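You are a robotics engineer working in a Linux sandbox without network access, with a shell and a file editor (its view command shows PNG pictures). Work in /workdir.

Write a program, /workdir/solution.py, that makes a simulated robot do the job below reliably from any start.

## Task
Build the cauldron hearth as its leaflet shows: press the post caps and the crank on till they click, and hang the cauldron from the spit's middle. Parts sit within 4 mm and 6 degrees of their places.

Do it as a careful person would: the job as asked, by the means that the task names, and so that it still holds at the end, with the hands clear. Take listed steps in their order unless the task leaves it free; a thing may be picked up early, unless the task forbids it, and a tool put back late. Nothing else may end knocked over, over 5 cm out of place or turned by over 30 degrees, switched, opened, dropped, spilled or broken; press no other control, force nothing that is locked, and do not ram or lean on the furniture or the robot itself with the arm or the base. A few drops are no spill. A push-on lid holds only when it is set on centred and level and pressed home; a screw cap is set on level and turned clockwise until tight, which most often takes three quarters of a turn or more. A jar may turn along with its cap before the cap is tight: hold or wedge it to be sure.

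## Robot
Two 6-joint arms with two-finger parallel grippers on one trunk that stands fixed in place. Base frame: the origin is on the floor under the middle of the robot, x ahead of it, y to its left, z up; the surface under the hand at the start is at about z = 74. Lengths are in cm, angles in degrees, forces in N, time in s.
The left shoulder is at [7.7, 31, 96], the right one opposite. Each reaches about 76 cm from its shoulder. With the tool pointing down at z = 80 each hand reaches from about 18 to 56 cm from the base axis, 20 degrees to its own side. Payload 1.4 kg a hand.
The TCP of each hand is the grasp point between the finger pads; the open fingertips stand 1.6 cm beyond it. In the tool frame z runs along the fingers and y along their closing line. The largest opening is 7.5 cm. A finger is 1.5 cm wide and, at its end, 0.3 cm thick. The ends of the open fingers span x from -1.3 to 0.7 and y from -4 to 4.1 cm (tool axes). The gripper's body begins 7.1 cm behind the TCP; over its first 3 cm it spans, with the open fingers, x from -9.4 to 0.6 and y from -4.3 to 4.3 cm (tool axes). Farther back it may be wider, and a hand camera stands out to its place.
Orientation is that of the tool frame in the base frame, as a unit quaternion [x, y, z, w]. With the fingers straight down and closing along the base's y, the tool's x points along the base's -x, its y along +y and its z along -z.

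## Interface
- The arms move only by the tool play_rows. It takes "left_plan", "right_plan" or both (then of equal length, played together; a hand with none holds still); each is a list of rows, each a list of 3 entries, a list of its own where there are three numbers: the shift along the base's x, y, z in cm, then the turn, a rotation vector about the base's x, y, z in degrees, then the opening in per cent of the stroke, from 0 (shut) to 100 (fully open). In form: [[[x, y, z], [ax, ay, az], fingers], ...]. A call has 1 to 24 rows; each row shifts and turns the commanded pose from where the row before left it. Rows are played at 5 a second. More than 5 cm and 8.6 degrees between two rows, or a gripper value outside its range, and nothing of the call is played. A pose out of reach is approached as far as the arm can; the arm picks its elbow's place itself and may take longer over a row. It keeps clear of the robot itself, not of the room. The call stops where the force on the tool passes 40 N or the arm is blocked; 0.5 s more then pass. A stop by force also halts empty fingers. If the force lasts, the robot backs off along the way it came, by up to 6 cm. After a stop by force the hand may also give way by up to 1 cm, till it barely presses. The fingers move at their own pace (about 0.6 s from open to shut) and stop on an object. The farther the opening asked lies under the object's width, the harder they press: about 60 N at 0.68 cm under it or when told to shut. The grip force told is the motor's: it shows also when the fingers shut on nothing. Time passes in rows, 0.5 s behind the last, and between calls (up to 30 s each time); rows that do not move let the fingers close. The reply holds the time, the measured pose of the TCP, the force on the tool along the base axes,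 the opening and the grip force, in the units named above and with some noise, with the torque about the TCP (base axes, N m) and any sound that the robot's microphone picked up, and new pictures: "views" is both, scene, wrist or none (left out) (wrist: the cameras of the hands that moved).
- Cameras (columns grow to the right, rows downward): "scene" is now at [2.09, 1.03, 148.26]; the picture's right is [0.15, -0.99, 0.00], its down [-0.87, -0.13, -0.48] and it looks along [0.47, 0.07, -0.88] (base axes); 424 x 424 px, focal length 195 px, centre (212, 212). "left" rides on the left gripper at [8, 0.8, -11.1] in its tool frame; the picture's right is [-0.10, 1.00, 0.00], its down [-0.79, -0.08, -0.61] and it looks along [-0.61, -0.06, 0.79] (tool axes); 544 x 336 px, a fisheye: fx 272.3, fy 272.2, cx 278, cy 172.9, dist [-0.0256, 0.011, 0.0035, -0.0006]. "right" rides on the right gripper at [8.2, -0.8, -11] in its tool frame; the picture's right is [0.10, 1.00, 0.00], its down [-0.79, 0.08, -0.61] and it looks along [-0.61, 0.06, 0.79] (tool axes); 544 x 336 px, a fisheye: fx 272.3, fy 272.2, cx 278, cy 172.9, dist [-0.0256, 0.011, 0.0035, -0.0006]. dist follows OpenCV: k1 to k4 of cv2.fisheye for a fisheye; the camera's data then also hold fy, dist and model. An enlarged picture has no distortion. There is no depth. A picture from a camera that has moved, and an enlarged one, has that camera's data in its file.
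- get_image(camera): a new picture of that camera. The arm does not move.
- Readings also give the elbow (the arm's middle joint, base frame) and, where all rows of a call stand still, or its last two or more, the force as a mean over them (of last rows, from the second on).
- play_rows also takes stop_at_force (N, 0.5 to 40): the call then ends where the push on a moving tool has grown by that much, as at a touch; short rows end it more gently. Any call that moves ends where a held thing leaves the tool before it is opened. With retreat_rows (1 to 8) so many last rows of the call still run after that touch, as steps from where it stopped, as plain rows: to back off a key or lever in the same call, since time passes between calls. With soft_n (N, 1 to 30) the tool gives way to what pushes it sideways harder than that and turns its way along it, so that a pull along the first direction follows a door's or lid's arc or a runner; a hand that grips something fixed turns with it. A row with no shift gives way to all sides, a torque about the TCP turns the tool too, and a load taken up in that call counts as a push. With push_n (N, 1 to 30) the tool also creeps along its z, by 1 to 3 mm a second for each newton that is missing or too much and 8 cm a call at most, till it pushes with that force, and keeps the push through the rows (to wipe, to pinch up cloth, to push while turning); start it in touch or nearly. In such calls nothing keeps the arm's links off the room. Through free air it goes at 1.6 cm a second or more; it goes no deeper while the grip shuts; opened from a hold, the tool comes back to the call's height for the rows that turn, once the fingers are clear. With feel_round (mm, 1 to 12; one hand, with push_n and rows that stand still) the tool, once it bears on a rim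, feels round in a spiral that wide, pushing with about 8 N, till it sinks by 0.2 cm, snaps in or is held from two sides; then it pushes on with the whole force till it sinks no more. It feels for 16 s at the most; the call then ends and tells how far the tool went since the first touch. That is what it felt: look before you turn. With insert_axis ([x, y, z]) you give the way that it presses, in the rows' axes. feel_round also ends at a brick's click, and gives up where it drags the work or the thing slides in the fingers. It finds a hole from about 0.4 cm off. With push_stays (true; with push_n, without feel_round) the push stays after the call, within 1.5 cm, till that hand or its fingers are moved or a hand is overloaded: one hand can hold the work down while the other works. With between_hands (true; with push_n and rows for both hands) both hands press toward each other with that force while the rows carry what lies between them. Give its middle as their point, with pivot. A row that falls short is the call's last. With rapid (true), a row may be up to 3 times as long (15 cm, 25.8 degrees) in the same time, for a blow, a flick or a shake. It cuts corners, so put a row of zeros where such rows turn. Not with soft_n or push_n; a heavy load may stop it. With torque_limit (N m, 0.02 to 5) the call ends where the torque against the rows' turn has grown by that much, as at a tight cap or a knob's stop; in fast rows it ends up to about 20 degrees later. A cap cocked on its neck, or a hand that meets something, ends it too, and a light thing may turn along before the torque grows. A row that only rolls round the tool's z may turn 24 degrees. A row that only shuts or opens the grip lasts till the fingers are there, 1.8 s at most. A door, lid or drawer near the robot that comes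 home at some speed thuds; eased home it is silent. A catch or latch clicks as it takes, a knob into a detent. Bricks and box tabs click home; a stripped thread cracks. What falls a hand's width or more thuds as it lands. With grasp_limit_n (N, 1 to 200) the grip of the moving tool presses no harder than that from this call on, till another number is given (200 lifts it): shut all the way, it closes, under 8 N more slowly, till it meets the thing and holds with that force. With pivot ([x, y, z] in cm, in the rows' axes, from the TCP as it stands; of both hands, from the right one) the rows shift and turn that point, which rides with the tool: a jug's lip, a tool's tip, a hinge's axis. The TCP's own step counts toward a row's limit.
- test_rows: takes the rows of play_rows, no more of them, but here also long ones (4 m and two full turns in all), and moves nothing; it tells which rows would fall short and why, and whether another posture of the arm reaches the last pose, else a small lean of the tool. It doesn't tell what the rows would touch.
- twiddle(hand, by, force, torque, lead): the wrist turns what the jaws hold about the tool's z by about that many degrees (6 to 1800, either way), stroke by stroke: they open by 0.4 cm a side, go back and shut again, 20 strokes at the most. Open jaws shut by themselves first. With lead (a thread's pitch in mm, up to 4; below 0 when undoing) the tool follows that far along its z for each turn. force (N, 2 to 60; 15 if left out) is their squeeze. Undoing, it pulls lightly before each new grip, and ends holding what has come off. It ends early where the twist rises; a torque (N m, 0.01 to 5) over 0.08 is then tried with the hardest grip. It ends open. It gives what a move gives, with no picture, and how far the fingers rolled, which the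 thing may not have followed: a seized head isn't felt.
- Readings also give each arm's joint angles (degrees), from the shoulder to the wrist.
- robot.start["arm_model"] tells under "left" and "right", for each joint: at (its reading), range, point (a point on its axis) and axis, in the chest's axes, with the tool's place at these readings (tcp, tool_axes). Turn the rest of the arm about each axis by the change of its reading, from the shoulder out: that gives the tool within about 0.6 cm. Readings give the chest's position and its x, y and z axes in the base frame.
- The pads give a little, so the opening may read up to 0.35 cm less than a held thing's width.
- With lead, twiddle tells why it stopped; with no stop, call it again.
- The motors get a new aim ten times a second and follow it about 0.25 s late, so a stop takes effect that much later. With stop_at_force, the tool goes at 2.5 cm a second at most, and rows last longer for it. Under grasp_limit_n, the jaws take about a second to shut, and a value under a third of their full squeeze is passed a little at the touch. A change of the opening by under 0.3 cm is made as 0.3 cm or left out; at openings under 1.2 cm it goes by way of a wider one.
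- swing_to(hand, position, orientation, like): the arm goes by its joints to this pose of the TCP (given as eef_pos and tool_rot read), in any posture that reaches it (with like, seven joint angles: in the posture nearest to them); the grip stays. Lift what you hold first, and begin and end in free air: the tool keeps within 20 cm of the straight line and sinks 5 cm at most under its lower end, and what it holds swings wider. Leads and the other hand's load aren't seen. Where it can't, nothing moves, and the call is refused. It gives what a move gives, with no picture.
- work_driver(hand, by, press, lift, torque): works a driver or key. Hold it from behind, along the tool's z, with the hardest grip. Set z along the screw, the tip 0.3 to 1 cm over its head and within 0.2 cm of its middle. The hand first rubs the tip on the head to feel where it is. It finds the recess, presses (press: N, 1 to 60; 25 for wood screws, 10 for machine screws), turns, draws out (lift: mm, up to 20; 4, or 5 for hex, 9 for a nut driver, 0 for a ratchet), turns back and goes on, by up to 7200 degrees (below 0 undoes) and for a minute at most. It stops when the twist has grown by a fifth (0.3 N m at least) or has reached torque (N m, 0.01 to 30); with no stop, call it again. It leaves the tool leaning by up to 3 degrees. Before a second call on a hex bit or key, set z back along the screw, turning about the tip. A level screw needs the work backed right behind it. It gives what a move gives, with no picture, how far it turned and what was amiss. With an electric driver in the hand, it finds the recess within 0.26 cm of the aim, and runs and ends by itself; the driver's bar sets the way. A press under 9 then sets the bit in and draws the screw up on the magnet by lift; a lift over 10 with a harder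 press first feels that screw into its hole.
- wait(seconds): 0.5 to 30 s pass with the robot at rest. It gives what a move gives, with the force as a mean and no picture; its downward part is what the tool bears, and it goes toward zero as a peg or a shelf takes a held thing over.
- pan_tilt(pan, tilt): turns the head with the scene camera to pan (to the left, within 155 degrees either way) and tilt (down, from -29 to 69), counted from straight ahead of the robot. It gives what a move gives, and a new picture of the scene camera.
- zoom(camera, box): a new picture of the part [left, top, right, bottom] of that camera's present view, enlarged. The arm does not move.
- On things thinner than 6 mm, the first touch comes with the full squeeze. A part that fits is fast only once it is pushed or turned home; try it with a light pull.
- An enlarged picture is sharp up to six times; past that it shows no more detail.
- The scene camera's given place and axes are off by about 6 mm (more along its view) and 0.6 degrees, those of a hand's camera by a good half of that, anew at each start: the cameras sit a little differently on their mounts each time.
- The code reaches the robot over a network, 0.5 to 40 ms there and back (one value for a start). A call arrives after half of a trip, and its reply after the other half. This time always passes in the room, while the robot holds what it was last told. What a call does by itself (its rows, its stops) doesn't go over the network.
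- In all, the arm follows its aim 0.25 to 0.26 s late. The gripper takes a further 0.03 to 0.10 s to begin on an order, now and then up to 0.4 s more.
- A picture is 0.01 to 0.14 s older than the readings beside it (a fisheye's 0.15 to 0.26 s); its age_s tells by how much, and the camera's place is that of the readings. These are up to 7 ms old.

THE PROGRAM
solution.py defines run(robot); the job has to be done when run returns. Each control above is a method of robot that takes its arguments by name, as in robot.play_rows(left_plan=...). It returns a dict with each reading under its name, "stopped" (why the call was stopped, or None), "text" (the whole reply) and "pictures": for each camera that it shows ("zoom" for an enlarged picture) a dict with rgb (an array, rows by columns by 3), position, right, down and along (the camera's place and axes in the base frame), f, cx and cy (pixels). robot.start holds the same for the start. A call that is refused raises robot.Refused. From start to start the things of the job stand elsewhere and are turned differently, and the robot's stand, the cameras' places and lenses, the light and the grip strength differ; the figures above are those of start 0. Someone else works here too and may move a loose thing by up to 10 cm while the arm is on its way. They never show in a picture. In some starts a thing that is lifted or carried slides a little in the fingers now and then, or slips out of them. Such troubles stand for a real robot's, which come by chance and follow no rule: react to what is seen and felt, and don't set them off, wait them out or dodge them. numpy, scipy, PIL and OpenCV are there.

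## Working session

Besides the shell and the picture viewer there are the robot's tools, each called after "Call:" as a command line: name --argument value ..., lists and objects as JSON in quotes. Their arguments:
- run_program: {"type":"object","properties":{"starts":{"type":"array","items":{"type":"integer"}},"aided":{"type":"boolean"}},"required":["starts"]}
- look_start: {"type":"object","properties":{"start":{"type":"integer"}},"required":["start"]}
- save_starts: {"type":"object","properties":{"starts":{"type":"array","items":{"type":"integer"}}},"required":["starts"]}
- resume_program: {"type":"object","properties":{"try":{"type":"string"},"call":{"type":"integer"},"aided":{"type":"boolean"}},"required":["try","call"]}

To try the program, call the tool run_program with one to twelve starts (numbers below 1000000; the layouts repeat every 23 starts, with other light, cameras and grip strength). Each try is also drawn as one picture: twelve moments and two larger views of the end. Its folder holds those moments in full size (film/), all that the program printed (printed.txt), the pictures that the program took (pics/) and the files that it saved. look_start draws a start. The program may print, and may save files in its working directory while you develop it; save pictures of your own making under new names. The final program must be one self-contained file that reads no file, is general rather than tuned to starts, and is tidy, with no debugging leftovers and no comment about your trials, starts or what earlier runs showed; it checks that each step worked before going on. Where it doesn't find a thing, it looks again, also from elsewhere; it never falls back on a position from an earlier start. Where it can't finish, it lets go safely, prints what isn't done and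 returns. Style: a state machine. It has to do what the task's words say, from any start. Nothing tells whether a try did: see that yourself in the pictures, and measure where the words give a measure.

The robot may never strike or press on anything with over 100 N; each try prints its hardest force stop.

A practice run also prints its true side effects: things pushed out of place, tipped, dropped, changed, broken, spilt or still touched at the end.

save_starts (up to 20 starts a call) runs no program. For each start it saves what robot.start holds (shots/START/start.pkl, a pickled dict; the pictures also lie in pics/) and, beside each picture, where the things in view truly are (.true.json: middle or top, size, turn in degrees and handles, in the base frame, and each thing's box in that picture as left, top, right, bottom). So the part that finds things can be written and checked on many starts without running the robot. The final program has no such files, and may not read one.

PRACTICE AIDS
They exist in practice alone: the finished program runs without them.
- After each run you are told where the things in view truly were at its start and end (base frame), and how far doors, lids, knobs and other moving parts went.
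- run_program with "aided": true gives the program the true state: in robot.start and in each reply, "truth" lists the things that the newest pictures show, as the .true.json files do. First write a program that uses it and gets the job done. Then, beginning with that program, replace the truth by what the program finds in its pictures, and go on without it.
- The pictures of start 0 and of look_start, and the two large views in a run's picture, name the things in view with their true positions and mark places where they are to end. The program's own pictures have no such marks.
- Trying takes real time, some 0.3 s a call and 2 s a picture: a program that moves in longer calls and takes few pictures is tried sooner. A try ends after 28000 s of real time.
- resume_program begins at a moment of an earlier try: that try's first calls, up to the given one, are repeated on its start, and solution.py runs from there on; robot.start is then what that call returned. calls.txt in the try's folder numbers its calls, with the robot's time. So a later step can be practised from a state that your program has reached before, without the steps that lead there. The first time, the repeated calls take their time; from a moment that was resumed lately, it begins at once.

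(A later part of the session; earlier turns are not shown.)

```bash
cd /workdir; cat src/65_seats.py src/68_plan.py src/70_search.py
```

```text
# ---------------------------------------------------------------- where the parts belong

FIRM_PUSH, HARDEST_PUSH = 17, 28


class Seat:
    """A part's place in the model.

    The part comes in along way (in its own axes). Its tip meets the opening when it has depth left to go;
    it is carried there from stand_off short of its place and pushed in with push newtons. turns are the
    angles about its own z at which it may be put on, each with its drawback. lows are the sides that may
    lead when it has to enter leaning. The seat yields by give before it resists. play is how far the part can
    shift (cm) and turn (degrees) in its place."""

    def __init__(self, kind, base, local, depth, stand_off, way=-EZ, tip=(0, 0, 0), push=3.0, clicks=False,
                 turns=((0, 0.0),), lows=(), give=0.0, play=((0.1, 0.1, 0.03), (0.5, 0.5, 1))):
        self.kind, self.base, self.local, self.part = kind, base, local, None
        self.turns, self.turn, self.lows = turns, 0, np.reshape(lows, (-1, 3))
        self.depth, self.stand_off, self.push, self.clicks = depth, stand_off, push, clicks
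        self.entry = depth - min(0.45, 0.55 * depth)
        self.local_way, self.tip = np.array(way, float), np.array(tip, float)
        self.give, self.play, self.clicked = give, play, False
        self.setbacks = self.presses = self.swings = 0

    @property
    def bases(self):
        """The parts that it rests on."""
        return [self.base.part] if isinstance(self.base, Seat) else []

    @property
    def T(self):
        if not isinstance(self.base, Seat):
            return self.base.T @ self.local
        nominal = self.base.T
        return (self.base.kind.nearest(self.base.part.T, nominal) if self.base.part else nominal) @ self.turned()

    def turned(self):
        return self.local @ pose(turn(EZ, self.turn))

    @property
    def way(self):
        return self.T[:3, :3] @ self.local_way

    def short(self, distance):
        return shift(-distance * self.way) @ self.T

    def course(self):
        """The part's poses from its place outward."""
        return [self.short(d) for d in (0, self.depth, self.stand_off)]

    def watch(self):
        T = self.course()[-2]
        return carry(T, self.tip), self.way, T

    def miss(self, part):
        """How far (cm) a part's tip lies short of its place and beside it, and by how many degrees it is turned."""
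        T = self.kind.nearest(part.T, self.T)
        off = carry(self.T, self.tip) - carry(T, self.tip)
        return off @ self.way, np.linalg.norm(np.cross(off, self.way)), gap(T, self.T)[1]

    def has_entered(self, part):
        short, beside, _ = self.miss(part)
        return short < self.entry and beside < 0.35 and abs(part.T[:3, 2] @ self.T[:3, 2]) > 0.98

    def holds(self, part, slack=0.3):
        short, beside, turned = self.miss(part)
        return np.hypot(max(short, 0), beside) < slack and turned < 17 * slack

    def guesses(self, part):
        """The poses that a part may have come to once it was let go here."""
        return [part.T, self.kind.nearest(self.T, part.T)]

    def rest(self, part):
        """Keep the estimate of a seated part within the play that it has there."""
        T, (cm, degrees) = self.kind.nearest(self.T, part.T), self.play
        axes, limit = self.T[:3, :3], np.array([cm, np.radians(degrees)])
        part.T = nudge(T, (np.clip(twist(part.T, T).reshape(2, 3) @ axes, -limit, limit) @ axes.T).ravel())
        part.doubt = spread(np.minimum(cm, 0.3), np.minimum(degrees, 5), part.parent.T[:3, :3].T @ axes)

    def costs(self, grips, space):
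        """For each grip the least that speaks against it here, and the turn and the twin that go with that."""
        costs = []
        for self.turn, drawback in self.turns:
            costs.append(grips.costs(space, self.course(), LEAVE_SLACK, self.watch()) + drawback)
            if self.clicks:
                q = space.arm.calibration.posture(self.T @ grips.poses)
                strain = np.nan_to_num(FIRM_PUSH / space.arm.chain.strength(q, self.T[:3, 3], self.way))
                costs[-1] += 30 * np.maximum(strain - 0.7, 0) ** 2
        best = np.hstack(costs).argmin(1)
        return np.hstack(costs).min(1), np.array(self.turns)[best // costs[0].shape[1], 0], best % costs[0].shape[1]


class LogSeat(Seat):
    """A log may roll between the pins; the second goes beside the first, the third on both."""

    def __init__(self, kind, slab, below):
        z, depth = (1.91, 0.5) if len(below) == 2 else (0.7, 1.9)
        super().__init__(kind, slab, pose(ALONG_Y, (*WOODPILE, z)), depth, 5.5 - z, way=EY, push=1.0,
                         play=((1.5, 0.05, 1.0), (1, 20, 1)))
        self.below = below

    @property
    def bases(self):
        return [seat.part for seat in self.below]

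    @property
    def T(self):
        across = [log.local[0, 3] - WOODPILE[0] for log in self.bases if log]
        x = (0.71, -0.71 * np.sign(sum(across) + 1e-9), sum(across) / 2)[len(self.below)]
        return self.base.T @ shift(x, 0, 0) @ self.local

    def guesses(self, part):
        return super().guesses(part) if self.below else [self.base.T @ shift(x, 0, 0) @ self.local for x in (0.7, 0, -0.7)]

    def holds(self, part, slack=0.3):
        x, y, z = np.abs(part.local[:3, 3] - carry(inverse(self.base.T), self.T[:3, 3]))
        roll, skew = (0.1, 0) if self.below else (1.4, 15)
        return x < slack + roll and y < 0.75 * slack and z < slack and self.miss(part)[2] < 17 * slack + skew


class SpitSeat(Seat):
    """The spit lies in the forks as the posts happen to lean."""

    def __init__(self, kind, slab, posts):
        super().__init__(kind, slab, pose(ALONG_Y, (RECESS[0], 0, SPIT_HEIGHT)), 1.4, 4.0, way=EY,
                         play=((0.05, 0.03, 0.3), (0.2, 0.4, 1)))
        self.posts = posts

    @property
    def bases(self):
        return [seat.part for seat in self.posts]

    @property
    def T(self):
        nominal = self.base.T @ self.local
        if not all(self.bases):
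            return nominal
        left, right = (carry(post.T, (0, 0, SPIT_HEIGHT + HOLE_DEPTH)) for post in self.bases)
        return pose(turn_onto(nominal[:3, 2], left - right) @ nominal[:3, :3], (left + right) / 2)


class CrankSeat(Seat):
    """The right hand puts the crank on, turned as it suits, while the left holds the spit by its knob."""

    def costs(self, grips, space):
        cost, turns, twins = super().costs(grips, space)
        return cost + (np.inf if space.arm.side > 0 else 0), turns, twins

    def guesses(self, part):
        return [part.T @ pose(R) for R in spins(15)]

    def holds(self, part, slack=0.3):
        """Whether it is on, whichever way it points."""
        short, beside, _ = self.miss(part)
        return np.hypot(max(short, 0), beside) < slack and angle(part.T[:3, 2], self.way) < 17 * slack

    def arc(self, part, share):
        """The crank's poses while it is turned for a share of the way till it hangs down."""
        R = self.T[:3, :3].T @ part.T[:3, :3]
        degrees = np.degrees(np.arctan2(R[1, 0], R[0, 0]))
        return [self.T @ pose(turn(EZ, degrees * (1 - k))) for k in np.linspace(0, share, 7)]


class HookSeat(Seat):
    """The cauldron, held by its hook, is let down beside the spit and drawn up to it."""

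    # From the seat outward: the x and z of the spit's axis in the cauldron's frame.
    COURSE = ((-0.25, 8.3), (0.3, 7.95), (0.9, 7.6), (2.2, 7.6), (4.4, 7.6), (4.4, 4.5), (4.4, -2.0))

    def course(self):
        return [self.T @ shift(-x, 0, HOOK_HEIGHT - z) for x, z in self.COURSE]

    def watch(self):
        return carry(self.T, self.tip), self.way, self.course()[2]


def make_seats(world):
    """The seats in the order of the leaflet's steps."""
    kinds, slab = world.kinds, world.slab

    def on_slab(name, place, z, depth, stand_off, R=np.eye(3), **more):
        return Seat(kinds[name], slab, pose(R, (*place, z)), depth, stand_off, **more)

    def on_spit(sort, name, z, depth, **more):
        return sort(kinds[name], spit, pose(turn(EZ, 90), (0, 0, z)), depth, depth + 2.5, way=EZ, **more)

    logs = []
    for _ in range(3):
        logs.append(LogSeat(kinds["log"], slab, logs[:]))
    corners, rim = rectangle(0.54, 0.72, 0), circle(0.3, 0, 8)
    posts = [on_slab("post", socket, -HOLE_DEPTH, HOLE_DEPTH, 5.0, lows=corners,
                     play=((0.03, 0.03, 0.02), (0.3, 0.2, 1))) for socket in SOCKETS]
    spit = SpitSeat(kinds["spit"], slab, posts)
    gear = dict(tip=(0, 0, 0.39), push=1.5, give=0.9, play=((0.04, 0.04, 0.3), (2, 2, 1)))
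    hook = inverse(pose(ALONG_Y)) @ pose(turn(EZ, 180), (0, 0, -HOOK_HEIGHT))
    return [on_slab("flame", RECESS, -RECESS_DEPTH, RECESS_DEPTH, 4.5),
            on_slab("ring", RECESS, 0, 2.0 - RECESS_DEPTH, 5.5),
            *logs,
            on_slab("toadstool", TOADSTOOL_HOLE, -HOLE_DEPTH, HOLE_DEPTH, 4.5, lows=rim),
            on_slab("pumpkin", PUMPKIN_HOLE, -HOLE_DEPTH, HOLE_DEPTH, 4.5, lows=rim),
            *posts, spit,
            *[Seat(kinds["cap"], post, shift(0, 0, POST_LENGTH - CAP_DEPTH), CAP_DEPTH, 3.5, clicks=True)
              for post in posts],
            on_spit(Seat, "big gear", -9.23, 2.76, **gear),
            on_spit(Seat, "little gear", -10.03, 1.96, **gear),
            on_spit(CrankSeat, "crank", -10.45, 1.15, push=2.5, clicks=True, play=((0.03, 0.03, 0.1), (0.5, 0.5, 5)),
                    turns=[(a, abs(a) / 45) for a in (0, 45, -45, 90, -90, 135, -135)]),
            HookSeat(kinds["cauldron"], spit, hook, 1.0, 4.0, tip=(0, 0, HOOK_HEIGHT), turns=((0, 0.0), (180, 40.0)))]
def pick_costs(arm, part, lenient=False, but=()):
    """What speaks against each grip and twin for lifting a part from where it lies."""
    grips, lift = part.kind.grips, [shift(0, 0, h) @ part.T for h in (0, 1.5, 3)]
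    space = Space(arm, [part, *but], alone=True, lenient=lenient)
    return grips.costs(space, lift, TAKE_SLACK) + grips.drawbacks[:, None]


def plan_pick(arms, part, seat, barred, lenient):
    """The arm, the grip and its twin with which a part is best taken to its seat; None if there are none.

    On its way the part may be passed to the other hand, or set down and taken anew.
    barred are the hand poses that have been tried in vain."""
    grips, picks, places, plans = part.kind.grips, {}, {}, []
    for arm in arms:
        picks[arm] = pick_costs(arm, part, lenient)
        for T in barred:
            picks[arm] += 4 * (np.abs(part.T @ grips.poses - T).max((2, 3)) < 0.6)
        places[arm] = seat.costs(grips, Space(arm, [part], alone=True, lenient=lenient))[0]
    anew = min(cost.min() for cost in places.values()) + SET_DOWN_COST * (1 + len(barred)) + grips.lay_costs
    for arm in arms:
        total = picks[arm].min(1) + np.minimum(places[arm], anew)
        plans.append((total.min(), arm, total.argmin()))
    for arm in arms:
        if picks[arm].min() + places[arm.other].min() + PASSING_COST < min(plan[0] for plan in plans):
            passing = Handover(arm, grips, picks[arm].min(1), arm.other, grips, places[arm.other] + grips.drawbacks)
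            plans.append((passing.cost + PASSING_COST, arm, passing.give))
    cost, arm, k = min(plans, key=lambda plan: plan[0])
    return (arm, k, picks[arm][k].argmin()) if np.isfinite(cost) else None


def plan_clearing(arms, part):
    """A loose part that keeps the hands from another one, and the arm, grip and twin to take it away with; or None."""
    tree, plans = cKDTree(carry(part.T, part.shape.dots)), [(np.inf, None)]
    for other in arms[0].world.parts:
        distance = tree.query(carry(other.T, other.shape.dots))[0].min()
        if other.found and other is not part and not other.seat and distance < 8:
            afterward = min(SET_DOWN_COST + distance, *(pick_costs(arm, part, but=[other]).min() for arm in arms))
            for arm in arms:
                cost = pick_costs(arm, other) + other.kind.grips.lay_costs[:, None]
                plans.append((afterward + cost.min(), (other, arm, *np.unravel_index(cost.argmin(), cost.shape))))
    return min(plans, key=lambda plan: plan[0])[1]


def plan_set_down(arm, seat):
    """The pose in which a hand best lays its part on the board, to be taken to a seat later; None if there is none."""
    part, world, rng = arm.held, arm.world, arm.world.rng
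    kind, held, space = part.kind, part.local, Space(arm, alone=True)
    ups = kind.rests[rng.integers(len(kind.rests), size=4000)]
    twins = kind.twins[rng.integers(len(kind.twins), size=len(ups))]
    R = np.array([turn(EZ, rng.uniform(0, 360)) @ turn_onto(up, EZ) for up in ups]) @ twins
    spots = carry(world.slab.T, rng.uniform((-15, -30, 0), (9, 30, 0), (len(R), 3)))
    poses = pose(R, world.drop(kind, R, spots - R @ kind.shape.centre)[0])
    dots = carry(poses, kind.shape.dots[::len(kind.shape.dots) // 40])
    x, y, _ = np.moveaxis(carry(inverse(world.slab.T), dots), -1, 0)
    inside = np.min([np.minimum(v - low, high - v) for v, (low, high) in zip((x, y), BOARD_EDGES)], (0, 2))
    room = clearance(space.tree, dots, np.zeros(dots.shape[1]), 6.0)
    free = (inside > 1) & (room > 1.2) & (world.level(dots).max(1) < SLAB_TOP + BOARD_Z + 0.1)
    poses, hands = poses[free], poses[free] @ inverse(held)
    cost = space.cost(hands, arm.width + LEAVE_SLACK, -0.05) - 0.5 * room[free]
    cost += 2 * (carry(poses, kind.shape.centre)[:, 2] - SLAB_TOP)
    cost += space.cost(hands @ shift(0, 0, -arm.grip[1]), arm.width + LEAVE_SLACK, 0.7)
    choice = sample(cost, 24)
    places = {a: seat.costs(kind.grips, Space(a, [part], alone=True, lenient=True))[0] for a in (arm, arm.other)}
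    for i in choice:
        part.T = poses[i]
        cost[i] += min(PASSING_COST + 20, *((pick_costs(a, part).min(1) + place).min() for a, place in places.items()))
    part.local = held
    return hands[choice[cost[choice].argmin()]] if len(choice) else None


# ---------------------------------------------------------------- finding the parts

class Finder:
    """Finds the slab and the parts with the head's camera, and makes sure of each with a hand's."""

    def __init__(self, robot, world, arms):
        self.robot, self.world, self.arms = robot, world, arms
        self.head = self.camera = None
        self.surveyed = False

    def overview(self):
        """The table as the head sees it, put together from six enlarged pictures."""
        for arm in self.arms:
            arm.park()
        if self.head is None:
            self.head = self.robot.pan_tilt(pan=0, tilt=58)["pictures"]["scene"]
            self.camera = Frame(camera_pose(self.head))
        x, y, z = carry(inverse(camera_pose(self.head)), (46, 6, SLAB_TOP))
        side = np.shape(self.head["rgb"])[0] // 4
        middle = np.array([self.head["cx"], self.head["cy"]]) + self.head["f"] * np.array([x, y]) / z
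        left, top = (int(v) for v in np.clip(middle - (1.5 * side, side), 0, (side, 2 * side)))
        tiles = [[self.robot.zoom(camera="scene", box=[u, v, u + side, v + side])["pictures"]["zoom"]
                  for u in range(left, left + 3 * side, side)] for v in (top, top + side)]
        picture = dict(tiles[0][0], rgb=np.vstack([np.hstack([tile["rgb"] for tile in row]) for row in tiles]))
        return View("scene", picture, self.camera, [s for arm in self.arms for s in arm.screens(1.0)])

    def survey(self):
        """Find the slab and the leaflet, and have a first guess at each loose part."""
        view = self.overview()
        if not self.world.find_slab(view):
            return False
        self.world.colours(view)
        self.world.find_leaflet(view)
        for part in self.world.parts:
            if not part.found:
                guesses = self.guesses(part, view)
                if guesses and guesses[0][0] > 1.2:
                    part.T, part.found = guesses[0][1], True
        return True

    def guesses(self, part, view):
        """Poses at which one view may show a part, with their worth; the best first."""
        colours, guesses = self.world.colours(view, part), []
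        for spot in self.world.spots(part, colours)[:5]:
            agreement, edge_support = self.world.locate(part, [colours], spot)
            if agreement > 0.1 and edge_support > 0.3:
                guesses.append((agreement + 2 * edge_support, part.T))
                if agreement > 0.5 and edge_support > 0.7:
                    break
        return sorted(guesses, key=lambda g: -g[0])

    def peer(self, point, radius, distance, part, before=()):
        """A view of a point from a free hand, from another side than the views before it."""
        best = (np.inf, None, None)
        for arm in self.arms:
            if not arm.held and not (before and before[0].source != arm.name):
                T, eyes, cost = arm.viewpoints(point, distance + np.array([0, 4, 9, 15]), 2.0, [part])
                rays = unit(eyes - point)
                cost += ((np.degrees(np.arcsin(rays[:, 2])) - 52) / 20) ** 2 + 4 * (rays[:, 2] < 0.45)
                for view in before:
                    cost += 8 * np.maximum(rays @ unit(view.camera.T[:3, 3] - point) - 0.5, 0)
                cost += np.linalg.norm(point[:2] - arm.chain.foot[:2]) / 15
                best = min(best, (cost.min(), arm, T[cost.argmin()]), key=lambda b: b[0])
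        _, arm, T = best
        if arm is None:
            raise Setback("no hand can look there")
        if not arm.other.held:
            arm.other.park()
        arm.travel(T)
        return arm.look(point, radius)

    def inspect(self, part):
        """Look at the place of a part from two sides and settle how it lies; tells whether it is there."""
        spot, guess, views = part.middle, part.T, []
        for _ in range(2):
            views.append(self.peer(spot, part.shape.radius + 2.5, 17 + part.shape.radius, part, views))
        agreement, edge_support = self.world.locate(part, [self.world.colours(v, part) for v in views], spot, [guess])
        part.found = part.sure = edge_support > 0.35 and agreement + 2 * edge_support > 1.2
        return part.found

    def confirm(self, seat, part, slack, arm=None):
        """Whether a part is seen to sit in its seat: by a hand that is there already, or from one side or another."""
        views, radius = [], part.shape.radius + 1.5
        for _ in range(3):
            if arm and not views:
                views.append(arm.look(part.middle, radius))
            else:
                views.append(self.peer(part.middle, radius, 13.5 + radius, part, views))
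                part.doubt = part.doubt + spread(0.1, 1.5)
            arm = next(arm for arm in self.arms if arm.name == views[-1].source)
            if arm.measure(views[-1:], [part] + seat.bases, seat.guesses(part)) and seat.holds(part, slack):
                return True
        return False

    def sweep(self):
        """Views of the whole table from the hands, beginning with what the head can't see."""
        points = carry(self.world.slab.T, [(x, y, BOARD_Z) for x in (12, -1, -14) for y in range(-40, 41, 16)])
        around = points[:, None] + circle(4, 1.0, 8)
        unseen = self.overview().hidden(around.reshape(-1, 3), self.world.things()).reshape(len(points), -1).sum(1)
        for point in points[np.argsort(-unseen, kind="stable")]:
            views = []
            for _ in range(2):
                views.append(self.peer(point, 12, 27, None, views))
                yield views[-1]

    def find(self, part):
        """Make sure of a part's pose, wherever it has got to; tells whether that worked."""
        if part.found and self.inspect(part):
            return True
        tried = []
        for view in chain([self.overview()], self.sweep()):
            for worth, part.T in self.guesses(part, view)[:3]:
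                if worth > 1.1 and all(np.linalg.norm(part.middle - p) > 1.5 for p in tried):
                    tried.append(part.middle)
                    part.found = True
                    if self.inspect(part):
                        return True
        return False
```

```bash
cd /workdir; cat lab/dev.py | head -120; wc -l runs/032_start70/full.txt; grep -n "setback\|^\[.*\] *\(pick\|check\)" runs/032_start70/full.txt | head -5
```

```text
# ================= development wrapper (not part of the final program)
import pickle,time,os,traceback,sys
from PIL import Image
np.set_printoptions(precision=2,suppress=True,linewidth=190)
NAME={'flame':'flame light','ring':'fire ring','toadstool':'little toadstool','pumpkin':'little pumpkin','cap':'post cap','cauldron':'hook cauldron','log':'fire log','post':'forked post','spit':'spit bar','big gear':'big spit gear','little gear':'little spit gear','crank':'spit crank'}
class D: n=0;arm=None;truth={};log=[];job=None;pics=0;verbose=1;t0=time.time();state='';ctx='';maps=0
def say(*a,v=1):
    line=' '.join(' '.join(('%.2f'%x if isinstance(x,float) else str(x)) for x in a).replace('[ ','[').replace(' ]',']').split())
    open('full.txt','a').write('%d %s\n'%(D.n,line))
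    if v<=D.verbose: __import__('builtins').print(D.n,line)
def print(*a): say(*a,v=0)
class Proxy:
    def __init__(s,r): s._r=r;s.start=r.start;s.Refused=r.Refused
    def __getattr__(s,name):
        def f(**kw):
            r=getattr(s._r,name)(**kw);D.n+=1
            if 'truth' in r: D.truth=r['truth']
            if name=='play_rows':
                extra=[l for l in r['text'].split('\n') if not l.startswith(('left_','right_','chest','head','time','truth','stops so far')) and 'joints allow' not in l]
                if extra: say('  >',' | '.join(extra)[:260],v=2)
            return r
        return f
def true_of(part):
    t=[t for t in D.truth if t['name']==NAME[part.kind.name]]
    return min(t,key=lambda t:np.linalg.norm(t['centre']-part.middle)) if t else None
def vs_truth(part):
    t=true_of(part)
    if not t: return ''
    w=D.job.world;tilt=angle(part.T[:3,2],EZ)
    e=part.middle+D.off-t['centre'];a=D.job.arm if part.parent is not w.slab else D.arm;r=part.middle-(a.hand.T@a.calibration.mount)[:3,3] if a else EZ
    return 'e %s tilt %.1f/%s ray %.1f%%'%(e,tilt,t['tilt'],100*(e@r)/(r@r))
D.off=np.zeros(3)
def draw(view,edges,size=400):
    k=size/max(view.rgb.shape[:2]);im=cv2.resize((255*(view.rgb/255.)**.8).astype(np.uint8),None,fx=k,fy=k,interpolation=cv2.INTER_AREA)
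    for e in edges:
        if e.view is view and len(e):
            good=np.abs(e.miss())<1.5 if hasattr(e,'found') else np.ones(len(e),bool)
            for p,g in zip(e.pixels[::2],good[::2]): cv2.circle(im,tuple(np.round(((p+.5)*k-.5)*16).astype(int)),12,(0,255,255) if g else (255,0,255),-1,cv2.LINE_AA,4)
    cv2.putText(im,'%d %s'%(D.n,D.state),(4,14),0,.45,(255,255,0));return im
def snap(views,bodies):
    os.makedirs('dbg',exist_ok=True)
    for i,v in enumerate(views):
        E=[Edges(v,b,D.job.world.things()) for b in bodies]
        for e in E:
            if len(e): e.measure(3)
        Image.fromarray(draw(v,E)).save('dbg/%04d_%d.jpg'%(D.n,i),quality=88)
def wrap(cls,name):
    def deco(f):
        old=getattr(cls,name);setattr(cls,name,lambda s,*a,**k:f(old,s,*a,**k))
    return deco
@wrap(Arm,'refine')
def _(old,s,views,parts,*a,**k):
    os.makedirs('see',exist_ok=True);V=[]
    for m in views: v=View.__new__(View);v.__dict__=dict(m.__dict__,tone=None);v.__dict__.pop('light',0);V.append(v)
    if D.truth: dump('see/%04d.pkl'%D.n,(s,V,parts,true_of(parts[0]),D.off,D.state))
    D.arm=s;h,l=s.hand.T.copy(),[p.local.copy() for p in parts];r=old(s,views,parts,*a,**k);snap(views,[s.world.slab]+parts)
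    x=twist(parts[0].local,l[0]);j=D.job
    say('  see',parts[0].kind.name,np.array(r),'h %.2f'%gap(s.hand.T,h)[0],'p %.2f %.1f'%gap(parts[0].local,l[0]),vs_truth(parts[0]),v=2);return r
@wrap(Arm,'read')
def _(old,s,r):
    old(s,r);j=D.job
    D.log.append((D.n,s.name,D.state,s.q,s.command,s.force,np.array(r[s.name+'_torque']),s.width))
    if j and D.state=='press' and s is not j.arm: say('   other',twist(s.hand.T,j.anchor)[:3],'F',s.force.round(1),v=3)
    if j and j.part is not None and s.held is j.part and D.state in('insert','push','press','swing','release','hang'):
        T=j.part.kind.nearest(j.seat.T,j.part.T);x=twist(j.part.T@shift(j.seat.tip),T@shift(j.seat.tip))
        say('   at',x[:3],np.degrees(x[3:]).round(1),'F',s.force.round(1),'w',s.width,v=3)
@wrap(Calibration,'learn')
def _(old,s,q,c,cov):
    x=twist(c,s.truth(q)@s.mount);old(s,q,c,cov);say('  cal',q.round(),x[:3],np.degrees(x[3:]),v=3)
def dump(name,obj):
    class P(pickle.Pickler):
        def persistent_id(s,o):
            if isinstance(o,Proxy) or getattr(o,'__name__','')=='f': return ('robot',)
            if isinstance(o,Kind): return ('kind',o.name)
            for k in D.job.world.kinds.values():
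                if o is k.shape: return ('shape',k.name)
            if isinstance(o,type) and o.__name__ in globals() and globals()[o.__name__] is o and o.__module__==Frame.__module__: return ('class',o.__name__)
    with open(name,'wb') as f: P(f).dump(obj)
def load(name,robot,K):
    class U(pickle.Unpickler):
        def persistent_load(s,i): return robot if i[0]=='robot' else K[i[1]] if i[0]=='kind' else K[i[1]].shape if i[0]=='shape' else globals()[i[1]]
    return U(open(name,'rb')).load()
@wrap(Finder,'inspect')
def _(old,s,part):
    D.keep=[];r=old(s,part);say('inspect',part.kind.name,r,np.array(D.last),part.middle.round(1),vs_truth(part),v=2);return r
@wrap(World,'locate')
def _(old,s,part,maps,spot,*a,**k):
    r=D.last=old(s,part,maps,spot,*a,**k)
    if len(maps)>1:
        snap([m.view for m in maps],[part]);os.makedirs('loc',exist_ok=True);V=[]
        for m in maps: v=View.__new__(View);v.__dict__=dict(m.view.__dict__,tone=None);v.__dict__.pop('light',0);V.append(v)
        dump('loc/%04d.pkl'%D.n,(s,part,V,spot,true_of(part),D.off))
    else: say('  guess',part.kind.name,np.array(r),part.middle.round(1),v=3)
    return r
@wrap(Seat,'miss')
def _(old,s,part):
    D.miss=old(s,part)
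    if D.state=='check': say('  miss',np.array(D.miss),v=2)
    return D.miss
_plan=plan_pick
def plan_pick(arms,part,seat,*more):
    r=_plan(arms,part,seat,*more)
    if r: a,k,t=r;G=part.kind.grips;say('plan',part.kind.name,a.name,'w',G.widths[k],'pad',carry(G.poses[k,0],(0,0,.9)).round(1),'z',(part.T@G.poses[k,t])[:3,2].round(1),'off',G.stand_offs[k],v=2)
    return r
def run(robot):
    px=Proxy(robot);D.verbose=CFG.get('v',1)
    if CFG.get('resume'):
        job,name,D.n,D.off=load(CFG['resume'],px,make_kinds());job.__dict__.pop('recover',0);job.__dict__.pop('report',0);state=getattr(job,CFG.get('state',name))
        fresh=make_seats(job.world)
        for a,b in zip(job.seats,fresh):
            b.part,b.turn,b.clicked=a.part,a.turn,a.clicked
            if a.part: a.part.seat=b
            if job.seat is a: job.seat=b
        job.seats=fresh
        for b in fresh:
            if b.part: b.rest(b.part)
        for k,v in dict(anchor=None,tries=0).items(): job.__dict__.setdefault(k,v)
        job.finder.surveyed=True
1325 runs/032_start70/full.txt
310:458 setback: the pumpkin doesn't go in
391:559 setback: the pumpkin doesn't go in
606:852 setback: the spit doesn't go in
733:999 setback: the spit doesn't go in
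864:1166 setback: the spit doesn't go in
```

```bash
cd /workdir; sed -n 120,200p lab/dev.py; sed -n 225,330p runs/032_start70/full.txt | cut -c1-150
```

```text
        job.finder.surveyed=True
        for a in job.arms: a.__dict__.setdefault('grip',None);a.__dict__.setdefault('contact',np.zeros(3))
        job.world.__dict__.setdefault('clicked',False)
    else: job=Job(px);state=job.survey
    D.job=job;os.makedirs('ck',exist_ok=True)
    if 'only' in CFG: job.seats=[s for i,s in enumerate(job.seats) if i in CFG['only']]
    if 'prep' in CFG: state=CFG['prep'](job,state) or state
    def traced(state):
        def f():
            D.state=state.__name__;t=time.time()
            if D.state in CFG.get('stop',()): return None
            if D.state in('choose','inspect','carry','insert','hang','push','recover'): dump('ck/%04d_%s.pkl'%(D.n,D.state),(job,D.state,D.n,D.off))
            nxt=state()
            if D.state=='survey' and D.truth:
                t0=[t for t in D.truth if t['name']=='spit crank']
                if t0: D.off=np.r_[np.array(t0[0]['centre'][:2])+(1.1,21)-job.world.slab.T[:2,3],0]
            if D.state=='check' and job.part.seat:
                t=true_of(job.part);say('placed',job.part.kind.name,'miss',np.array(D.miss),'true off',(np.array(t['centre'])-D.off-carry(job.seat.T,job.part.shape.centre)).round(1) if t else '','%ds'%(time.time()-D.t0),v=2)
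            else: say('-',D.state,'%.0fs'%(time.time()-t),v=2)
            return traced(nxt) if nxt else None
        return f
    job.recover=traced(job.recover)
    job.report=traced(job.report)
    try: job.run(traced(state))
    except Exception: print(traceback.format_exc()[-1200:])
    pickle.dump(D.log,open('log.pkl','wb'));say('end','%ds'%(time.time()-D.t0))
336 see pumpkin [0. 0.87] h 0.03 p 0.03 0.2 e [-0.16 0.09 -0.36] tilt 61.8/63 ray 2.0%
338 see pumpkin [0. 0.83] h 0.09 p 0.06 0.2 e [-0.14 0.15 -0.37] tilt 62.0/63 ray 2.3%
344 - pick 20s
345 see pumpkin [0. 0.89] h 0.03 p 0.00 0.1 e [-0.2 0.04 -0.21] tilt 62.3/63 ray 1.7%
345 - carry 5s
348 see pumpkin [0. 0.89] h 0.00 p 0.02 0.1 e [0.24 -0.19 -0.14] tilt 79.2/80 ray 2.1%
352 see pumpkin [0.88 0.92] h 0.03 p 0.05 0.2 e [0.23 0.07 -0.2] tilt 78.9/80 ray 1.0%
354 see pumpkin [0.9 0.94] h 0.14 p 0.03 0.2 e [0.22 0.08 -0.21] tilt 78.8/80 ray 0.9%
363 - hand_over 19s
364 see pumpkin [0.92 0.83] h 0.05 p 0.03 0.4 e [0.18 0.02 -0.13] tilt 77.8/80 ray 1.4%
365 - carry 3s
367 see pumpkin [0.91 0.86] h 0.11 p 0.03 0.7 e [0.18 0.09 -0.05] tilt 0.4/2 ray 1.3%
368 at [0.24 -0.1 2.93] [-9.6 -10. 0.] F [-0.1 -0.4 0.1] w 3.21
370 see pumpkin [0.91 0.84] h 0.16 p 0.01 0.6 e [0.16 0.07 -0.04] tilt 13.8/13 ray 1.2%
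371 at [0.33 -0.17 2.3] [-9.9 -10. 0.] F [0.5 0.2 0.1] w 3.21
372 at [0.19 -0.19 2.26] [-10. -9.8 0.] F [0.5 0.4 -0.1] w 3.21
374 see pumpkin [0.92 0.84] h 0.04 p 0.02 0.2 e [0.24 0.12 -0.09] tilt 14.0/14 ray 1.9%
375 at [0.15 -0.22 1.99] [-9.9 -9.9 0.] F [-0.3 -0.1 0.1] w 3.21
376 at [0.03 -0.26 1.51] [-9.7 -9.6 0.] F [-0.2 -0.2 2.7] w 3.21
377 at [-0.33 0.37 1.46] [-9.1 -9.5 0.] F [0.8 -0.9 3.8] w 3.21
378 at [-0.17 0.12 1.36] [0.7 0.4 -0.] F [-1.5 -0.4 5.2] w 3.21
379 at [-0.03 0.13 1.45] [1.2 0.2 -0.] F [0.5 0.4 0.] w 3.21
380 at [-0.04 0.05 2.32] [1.4 0.4 -0.] F [-0.8 -0.2 -0.3] w 3.21
382 see pumpkin [0.92 0.81] h 0.15 p 0.01 0.2 e [0.22 0.1 -0.11] tilt 1.3/2 ray 1.8%
383 at [-0.12 0.19 2.96] [9.8 9.5 -0.] F [-1.5 -0.1 0.4] w 3.21
385 see pumpkin [0.92 0.81] h 0.15 p 0.01 0.1 e [0.13 0.16 -0.07] tilt 13.7/14 ray 1.5%
386 at [-0.17 0.23 2.34] [9.8 9.9 -0.] F [-0.2 -0.4 0.3] w 3.21
388 see pumpkin [0.92 0.81] h 0.10 p 0.02 0.1 e [0.25 0.17 -0.09] tilt 13.9/14 ray 2.1%
389 at [-0.11 0.19 2.11] [9.8 9.9 -0.] F [0.7 0.1 0.4] w 3.21
390 at [-0.32 0.18 1.81] [10.1 10. -0.] F [-0. -0. -0.1] w 3.21
391 at [-0.22 0.26 2.02] [9.9 10. -0.] F [-0.8 -0.5 -0.] w 3.21
392 at [-0.28 0.19 1.51] [9.5 10. -0.] F [0.6 0.1 4.3] w 3.21
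393 at [1.47 -1.17 1.52] [7.9 7.1 -0.] F [-0.5 0.2 1.3] w 3.21
394 at [1.04 -0.71 1.45] [-1.2 -1.9 0.] F [-0.1 -1.3 6.] w 3.21
395 at [1.2 -0.92 1.55] [-1.3 -2. 0.] F [-0.2 0. -0.2] w 3.21
396 at [1.19 -1.07 2.43] [-1.5 -2. 0.] F [-0.2 0.5 -0.1] w 3.21
398 see pumpkin [0.93 0.81] h 0.23 p 0.02 0.1 e [0.19 0.07 -0.14] tilt 2.4/2 ray 1.6%
399 at [0.01 0.31 2.95] [14. 0.1 -0.] F [0.9 0.4 0.1] w 3.21
401 see pumpkin [0.91 0.82] h 0.06 p 0.00 0.2 e [0.21 0.1 -0.01] tilt 14.1/13 ray 1.5%
402 at [-0. 0.42 2.32] [14.1 0.1 -0.] F [-0.2 -0.2 0.2] w 3.21
403 at [0.08 0.43 2.26] [14. -0. -0.] F [-0.2 -0.3 0.3] w 3.21
405 see pumpkin [0.92 0.82] h 0.21 p 0.00 0.1 e [0.22 0.08 -0.02] tilt 13.9/13 ray 1.5%
406 at [0.19 0.35 2.02] [13.7 0. -0.] F [-1.2 -0.7 0.5] w 3.21
407 at [-0.08 0.3 1.57] [14.1 0.2 -0.] F [-0. -0.1 2.5] w 3.21
408 at [0.21 -0.46 1.56] [13.6 -0.5 -0.] F [0.4 1.1 3.5] w 3.21
409 at [0.18 -0.19 1.45] [-0.1 -0.4 0.] F [-1.3 -1.2 5.5] w 3.21
410 at [0.37 -0.3 1.59] [0.1 -1. 0.] F [-0.1 0.2 0.1] w 3.21
411 at [0.46 -0.34 2.63] [0.3 -1.3 -0.] F [0.1 0.4 0.3] w 3.21
413 see pumpkin [0.92 0.82] h 0.20 p 0.01 0.1 e [0.24 0.1 -0.09] tilt 1.4/1 ray 1.9%
414 at [0.2 -0.11 2.96] [-9.7 -9.6 0.] F [0.4 -0.3 -0.] w 3.21
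416 see pumpkin [0.91 0.82] h 0.14 p 0.01 0.2 e [0.18 0.06 -0.1] tilt 13.6/13 ray 1.5%
417 at [0.15 -0.19 2.32] [-9.4 -10. 0.] F [0.4 0.1 0.1] w 3.21
419 see pumpkin [0.92 0.83] h 0.04 p 0.01 0.2 e [0.19 0.11 -0.07] tilt 13.7/13 ray 1.6%
420 at [0.01 -0.3 1.89] [-10.1 -9.8 0.] F [0.1 0.2 -0.] w 3.21
421 at [0.05 -0.29 1.93] [-10. -9.9 0.] F [-0.1 0.1 -0.3] w 3.21
422 at [0.09 -0.3 1.51] [-10. -9.6 0.] F [-0.7 -0.4 1.5] w 3.21
423 at [-0.38 0.77 1.49] [-8.7 -9.3 0.] F [0.4 -1. 3.2] w 3.21
424 at [-0.12 0.43 1.36] [0.9 0.3 -0.] F [-1.3 0.2 5.] w 3.21
425 at [-0.11 0.57 1.51] [1.1 0.2 -0.] F [-0.5 0. 0.3] w 3.21
426 at [-0.12 0.66 2.43] [1.2 0.4 -0.] F [0.2 -0. 0.1] w 3.21
428 see pumpkin [0.92 0.81] h 0.04 p 0.01 0.1 e [0.17 0.11 -0.1] tilt 1.1/2 ray 1.6%
429 at [-0.09 0.12 2.96] [9.7 9.5 -0.] F [-1.2 -0.5 0.1] w 3.21
431 see pumpkin [0.92 0.82] h 0.09 p 0.01 0.0 e [0.18 0.09 -0.11] tilt 13.5/14 ray 1.6%
432 at [-0.11 0.25 2.26] [9.5 10. -0.] F [-0.9 -0.3 -0.] w 3.21
433 at [-0.02 0.31 2.35] [9.8 9.9 -0.] F [-1.3 -0.4 -0.] w 3.21
435 see pumpkin [0.91 0.81] h 0.01 p 0.01 0.2 e [0.21 0.11 -0.06] tilt 14.0/15 ray 1.6%
436 at [0.07 0.4 2.12] [9.9 9.8 -0.] F [0. -0.4 0.] w 3.21
437 at [-0.03 0.35 1.99] [9.9 9.9 -0.] F [0.7 0. 0.1] w 3.21
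438 at [-0.31 0.21 1.48] [10. 10. -0.] F [-0.6 -0.2 2.1] w 3.21
439 at [1.24 -0.79 1.53] [8.8 7.8 -0.] F [-0.5 0.1 2.6] w 3.21
440 at [1.05 -0.46 1.42] [-0.5 -1.8 0.] F [-0.3 -1.6 6.3] w 3.21
441 at [1.27 -0.63 1.53] [-0.5 -2. 0.] F [-0.6 0.1 0.] w 3.21
442 at [1.25 -0.73 2.3] [-0.5 -2. 0.] F [-0.1 0.1 -0.1] w 3.21
444 see pumpkin [0.92 0.83] h 0.05 p 0.03 0.2 e [0.16 0.12 -0.06] tilt 2.0/1 ray 1.4%
445 at [0.01 0.47 3. ] [13.9 0.3 -0.] F [0.3 0.5 -0.1] w 3.21
447 see pumpkin [0.93 0.83] h 0.02 p 0.00 0.2 e [0.24 0.07 -0.1] tilt 13.9/13 ray 1.7%
448 at [-0.14 0.21 2.4] [14.3 0. -0.] F [0.1 0.4 0.8] w 3.21
450 see pumpkin [0.94 0.82] h 0.06 p 0.00 0.1 e [0.17 0.11 -0.05] tilt 14.4/14 ray 1.4%
451 at [-0.12 0.15 2.04] [13.9 -0. -0.] F [0.2 -0.1 0.5] w 3.21
452 at [-0.18 0.17 1.57] [14. 0.2 -0.] F [-0.4 -0.4 3.3] w 3.21
453 at [0.05 -0.42 1.54] [13.7 -0.3 -0.] F [0.4 1. 4.] w 3.21
454 at [0.02 -0.14 1.45] [-0.2 -0.3 0.] F [-1.3 -1.3 6.6] w 3.21
455 at [0.1 -0.18 1.56] [-0.1 -0.5 0.] F [0.5 0.5 0.6] w 3.21
456 at [-0.14 -0.33 2.29] [-0. -0.2 0.] F [-0.2 0.1 -0.3] w 3.21
458 see pumpkin [0.91 0.81] h 0.09 p 0.01 0.1 e [0.21 0.05 -0.13] tilt 0.2/2 ray 1.7%
458 setback: the pumpkin doesn't go in
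461 - recover 2s
462 see pumpkin [0.9 0.87] h 0.02 p 0.01 0.3 e [0.18 0.12 -0.08] tilt 0.5/2 ray 1.6%
463 - carry 2s
465 see pumpkin [0.9 0.89] h 0.03 p 0.01 0.2 e [0.16 0.12 -0.07] tilt 0.4/2 ray 1.4%
466 at [0.12 -0.15 2.94] [-9.8 -9.7 0.] F [-0.5 -0.4 0.3] w 3.21
468 see pumpkin [0.92 0.81] h 0.10 p 0.01 0.3 e [0.23 0.08 -0.09] tilt 13.8/13 ray 1.7%
469 at [0.21 -0.25 2.42] [-9.7 -10.1 0.] F [0.2 0.3 0.4] w 3.21
471 see pumpkin [0.93 0.84] h 0.03 p 0.00 0.1 e [0.23 0.06 -0.09] tilt 14.0/14 ray 1.7%
472 at [0.25 -0.21 1.96] [-9.9 -9.9 0.] F [0.1 -0.2 0.4] w 3.21
473 at [0.09 -0.19 1.53] [-9.9 -9.8 0.] F [0.7 0.2 2.1] w 3.21
474 at [-0.31 0.76 1.52] [-8.8 -9.6 0.] F [0.4 -0.7 3.4] w 3.21
475 at [-0.08 0.45 1.34] [0.9 0.3 -0.] F [-2.8 -0.7 5.4] w 3.21
476 at [-0.07 0.61 1.49] [1.1 0.1 -0.] F [-0.2 -0.2 0.1] w 3.21
477 at [-0.09 0.71 2.48] [1.1 0.1 -0.] F [1. -0. -0.3] w 3.21
479 see pumpkin [0.92 0.83] h 0.05 p 0.00 0.1 e [0.24 0.1 -0.07] tilt 1.0/2 ray 1.8%
480 at [-0.14 0.15 2.87] [9.7 9.7 -0.] F [-1.5 -0.2 0.2] w 3.21
482 see pumpkin [0.92 0.83] h 0.18 p 0.01 0.3 e [0.2 0.09 -0.07] tilt 13.7/14 ray 1.5%
483 at [-0.1 0.2 2.42] [9.8 9.6 -0.] F [0. 0.5 0.2] w 3.21
484 at [-0.24 0.2 2.27] [9.8 9.8 -0.] F [-0.9 0. 0.] w 3.21
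486 see pumpkin [0.92 0.81] h 0.04 p 0.01 0.2 e [0.2 0.14 -0.14] tilt 13.8/14 ray 2.0%
```

```bash
cd /workdir; cat lab/ray.py; python3 lab/ray.py runs/032_start* 2>&1 | tail -50
```

```text
import sys,re,collections,numpy as np
S=collections.defaultdict(list)
for r in sys.argv[1:]:
    pend=[]
    for l in open(r+'/full.txt'):
        m=re.match(r'\d+ see (.*?) \[([-\d. ]+)\].* e \[([-\d. ]+)\].*ray ([-\d.]+)%',l)
        if m: pend.append((m[1],[float(x) for x in m[2].split()],[float(x) for x in m[3].split()],float(m[4])))
        m=re.match(r'\d+ (?:- (\w+)|placed|setback)',l)
        if m:
            for k,s,e,ray in pend:
                if s[0]>0.6 and s[1]>0.6: S[k,m[1] or 'check'].append((ray,s[1],np.linalg.norm(e)))
            pend=[]
for k in sorted(S):
    a=np.array(S[k]);print('%-12s %-8s n%2d ray %5.1f +-%.1f sup %.2f e %.2f'%(*k,len(a),np.median(a[:,0]),a[:,0].std(),a[:,1].mean(),np.median(a[:,2])))
crank        swing    n 2 ray   0.2 +-0.0 sup 0.87 e 0.05
flame        carry    n 3 ray  -0.4 +-0.2 sup 0.91 e 0.12
flame        check    n 8 ray  -0.3 +-0.3 sup 0.93 e 0.10
flame        insert   n24 ray   0.2 +-0.3 sup 0.86 e 0.07
flame        pick     n 3 ray  -0.1 +-0.2 sup 0.92 e 0.03
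flame        push     n 8 ray  -0.2 +-0.3 sup 0.90 e 0.07
flame        review   n 4 ray   0.0 +-0.2 sup 0.95 e 0.09
little gear  carry    n 2 ray  -0.8 +-1.3 sup 0.86 e 0.32
little gear  check    n 3 ray   0.0 +-0.5 sup 0.82 e 0.19
little gear  insert   n15 ray   1.0 +-0.9 sup 0.85 e 0.19
little gear  pick     n 2 ray   0.3 +-0.1 sup 0.89 e 0.09
little gear  review   n 2 ray  -0.4 +-0.5 sup 0.77 e 0.18
log          carry    n24 ray   0.0 +-0.5 sup 0.94 e 0.12
log          check    n25 ray  -0.8 +-1.7 sup 0.94 e 0.19
log          insert   n72 ray   0.2 +-0.5 sup 0.97 e 0.10
log          pick     n40 ray  -0.4 +-0.3 sup 0.91 e 0.14
log          push     n24 ray   0.3 +-2.3 sup 0.91 e 0.13
log          review   n 4 ray  -0.9 +-3.2 sup 0.72 e 0.17
post         carry    n 4 ray   0.0 +-0.9 sup 0.87 e 0.15
post         check    n16 ray  -0.2 +-0.3 sup 0.96 e 0.10
post         hand_over n 2 ray   0.3 +-0.1 sup 0.88 e 0.16
post         insert   n54 ray  -0.1 +-0.6 sup 0.96 e 0.15
post         pick     n 6 ray  -0.3 +-1.0 sup 0.85 e 0.14
post         push     n16 ray  -0.1 +-0.4 sup 0.95 e 0.16
post         set_down n 1 ray  -0.9 +-0.0 sup 0.85 e 0.14
pumpkin      carry    n 4 ray   1.0 +-0.9 sup 0.88 e 0.22
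pumpkin      check    n47 ray   1.5 +-0.4 sup 0.83 e 0.23
pumpkin      hand_over n 2 ray   0.9 +-0.0 sup 0.93 e 0.31
pumpkin      insert   n45 ray   1.5 +-0.5 sup 0.85 e 0.23
pumpkin      pick     n 2 ray   0.1 +-0.1 sup 0.82 e 0.05
pumpkin      push     n 8 ray   1.2 +-0.5 sup 0.89 e 0.20
pumpkin      review   n 4 ray   1.0 +-0.2 sup 0.88 e 0.20
pumpkin      set_down n 2 ray   1.4 +-0.2 sup 0.83 e 0.21
ring         check    n 8 ray   0.2 +-0.2 sup 0.78 e 0.06
ring         insert   n24 ray   0.4 +-0.3 sup 0.82 e 0.08
ring         push     n 8 ray   0.2 +-0.3 sup 0.76 e 0.07
ring         review   n 4 ray   0.4 +-0.2 sup 0.71 e 0.11
spit         carry    n14 ray   0.2 +-1.1 sup 0.82 e 0.14
spit         check    n122 ray   0.4 +-0.5 sup 0.82 e 0.09
spit         insert   n30 ray   0.6 +-0.9 sup 0.81 e 0.15
spit         pick     n15 ray   0.4 +-0.8 sup 0.67 e 0.23
spit         push     n 8 ray   0.8 +-0.9 sup 0.85 e 0.12
spit         set_down n 5 ray   0.4 +-0.2 sup 0.82 e 0.08
spit         steady   n14 ray  -0.1 +-0.3 sup 0.87 e 0.06
toadstool    carry    n 6 ray  -0.2 +-0.9 sup 0.94 e 0.15
toadstool    check    n 8 ray   0.3 +-0.1 sup 0.94 e 0.09
toadstool    insert   n24 ray   0.5 +-0.4 sup 0.91 e 0.13
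toadstool    pick     n 6 ray  -0.9 +-0.5 sup 0.93 e 0.24
toadstool    push     n 8 ray   0.3 +-0.3 sup 0.92 e 0.10
toadstool    review   n 4 ray   0.2 +-0.2 sup 0.94 e 0.08
```

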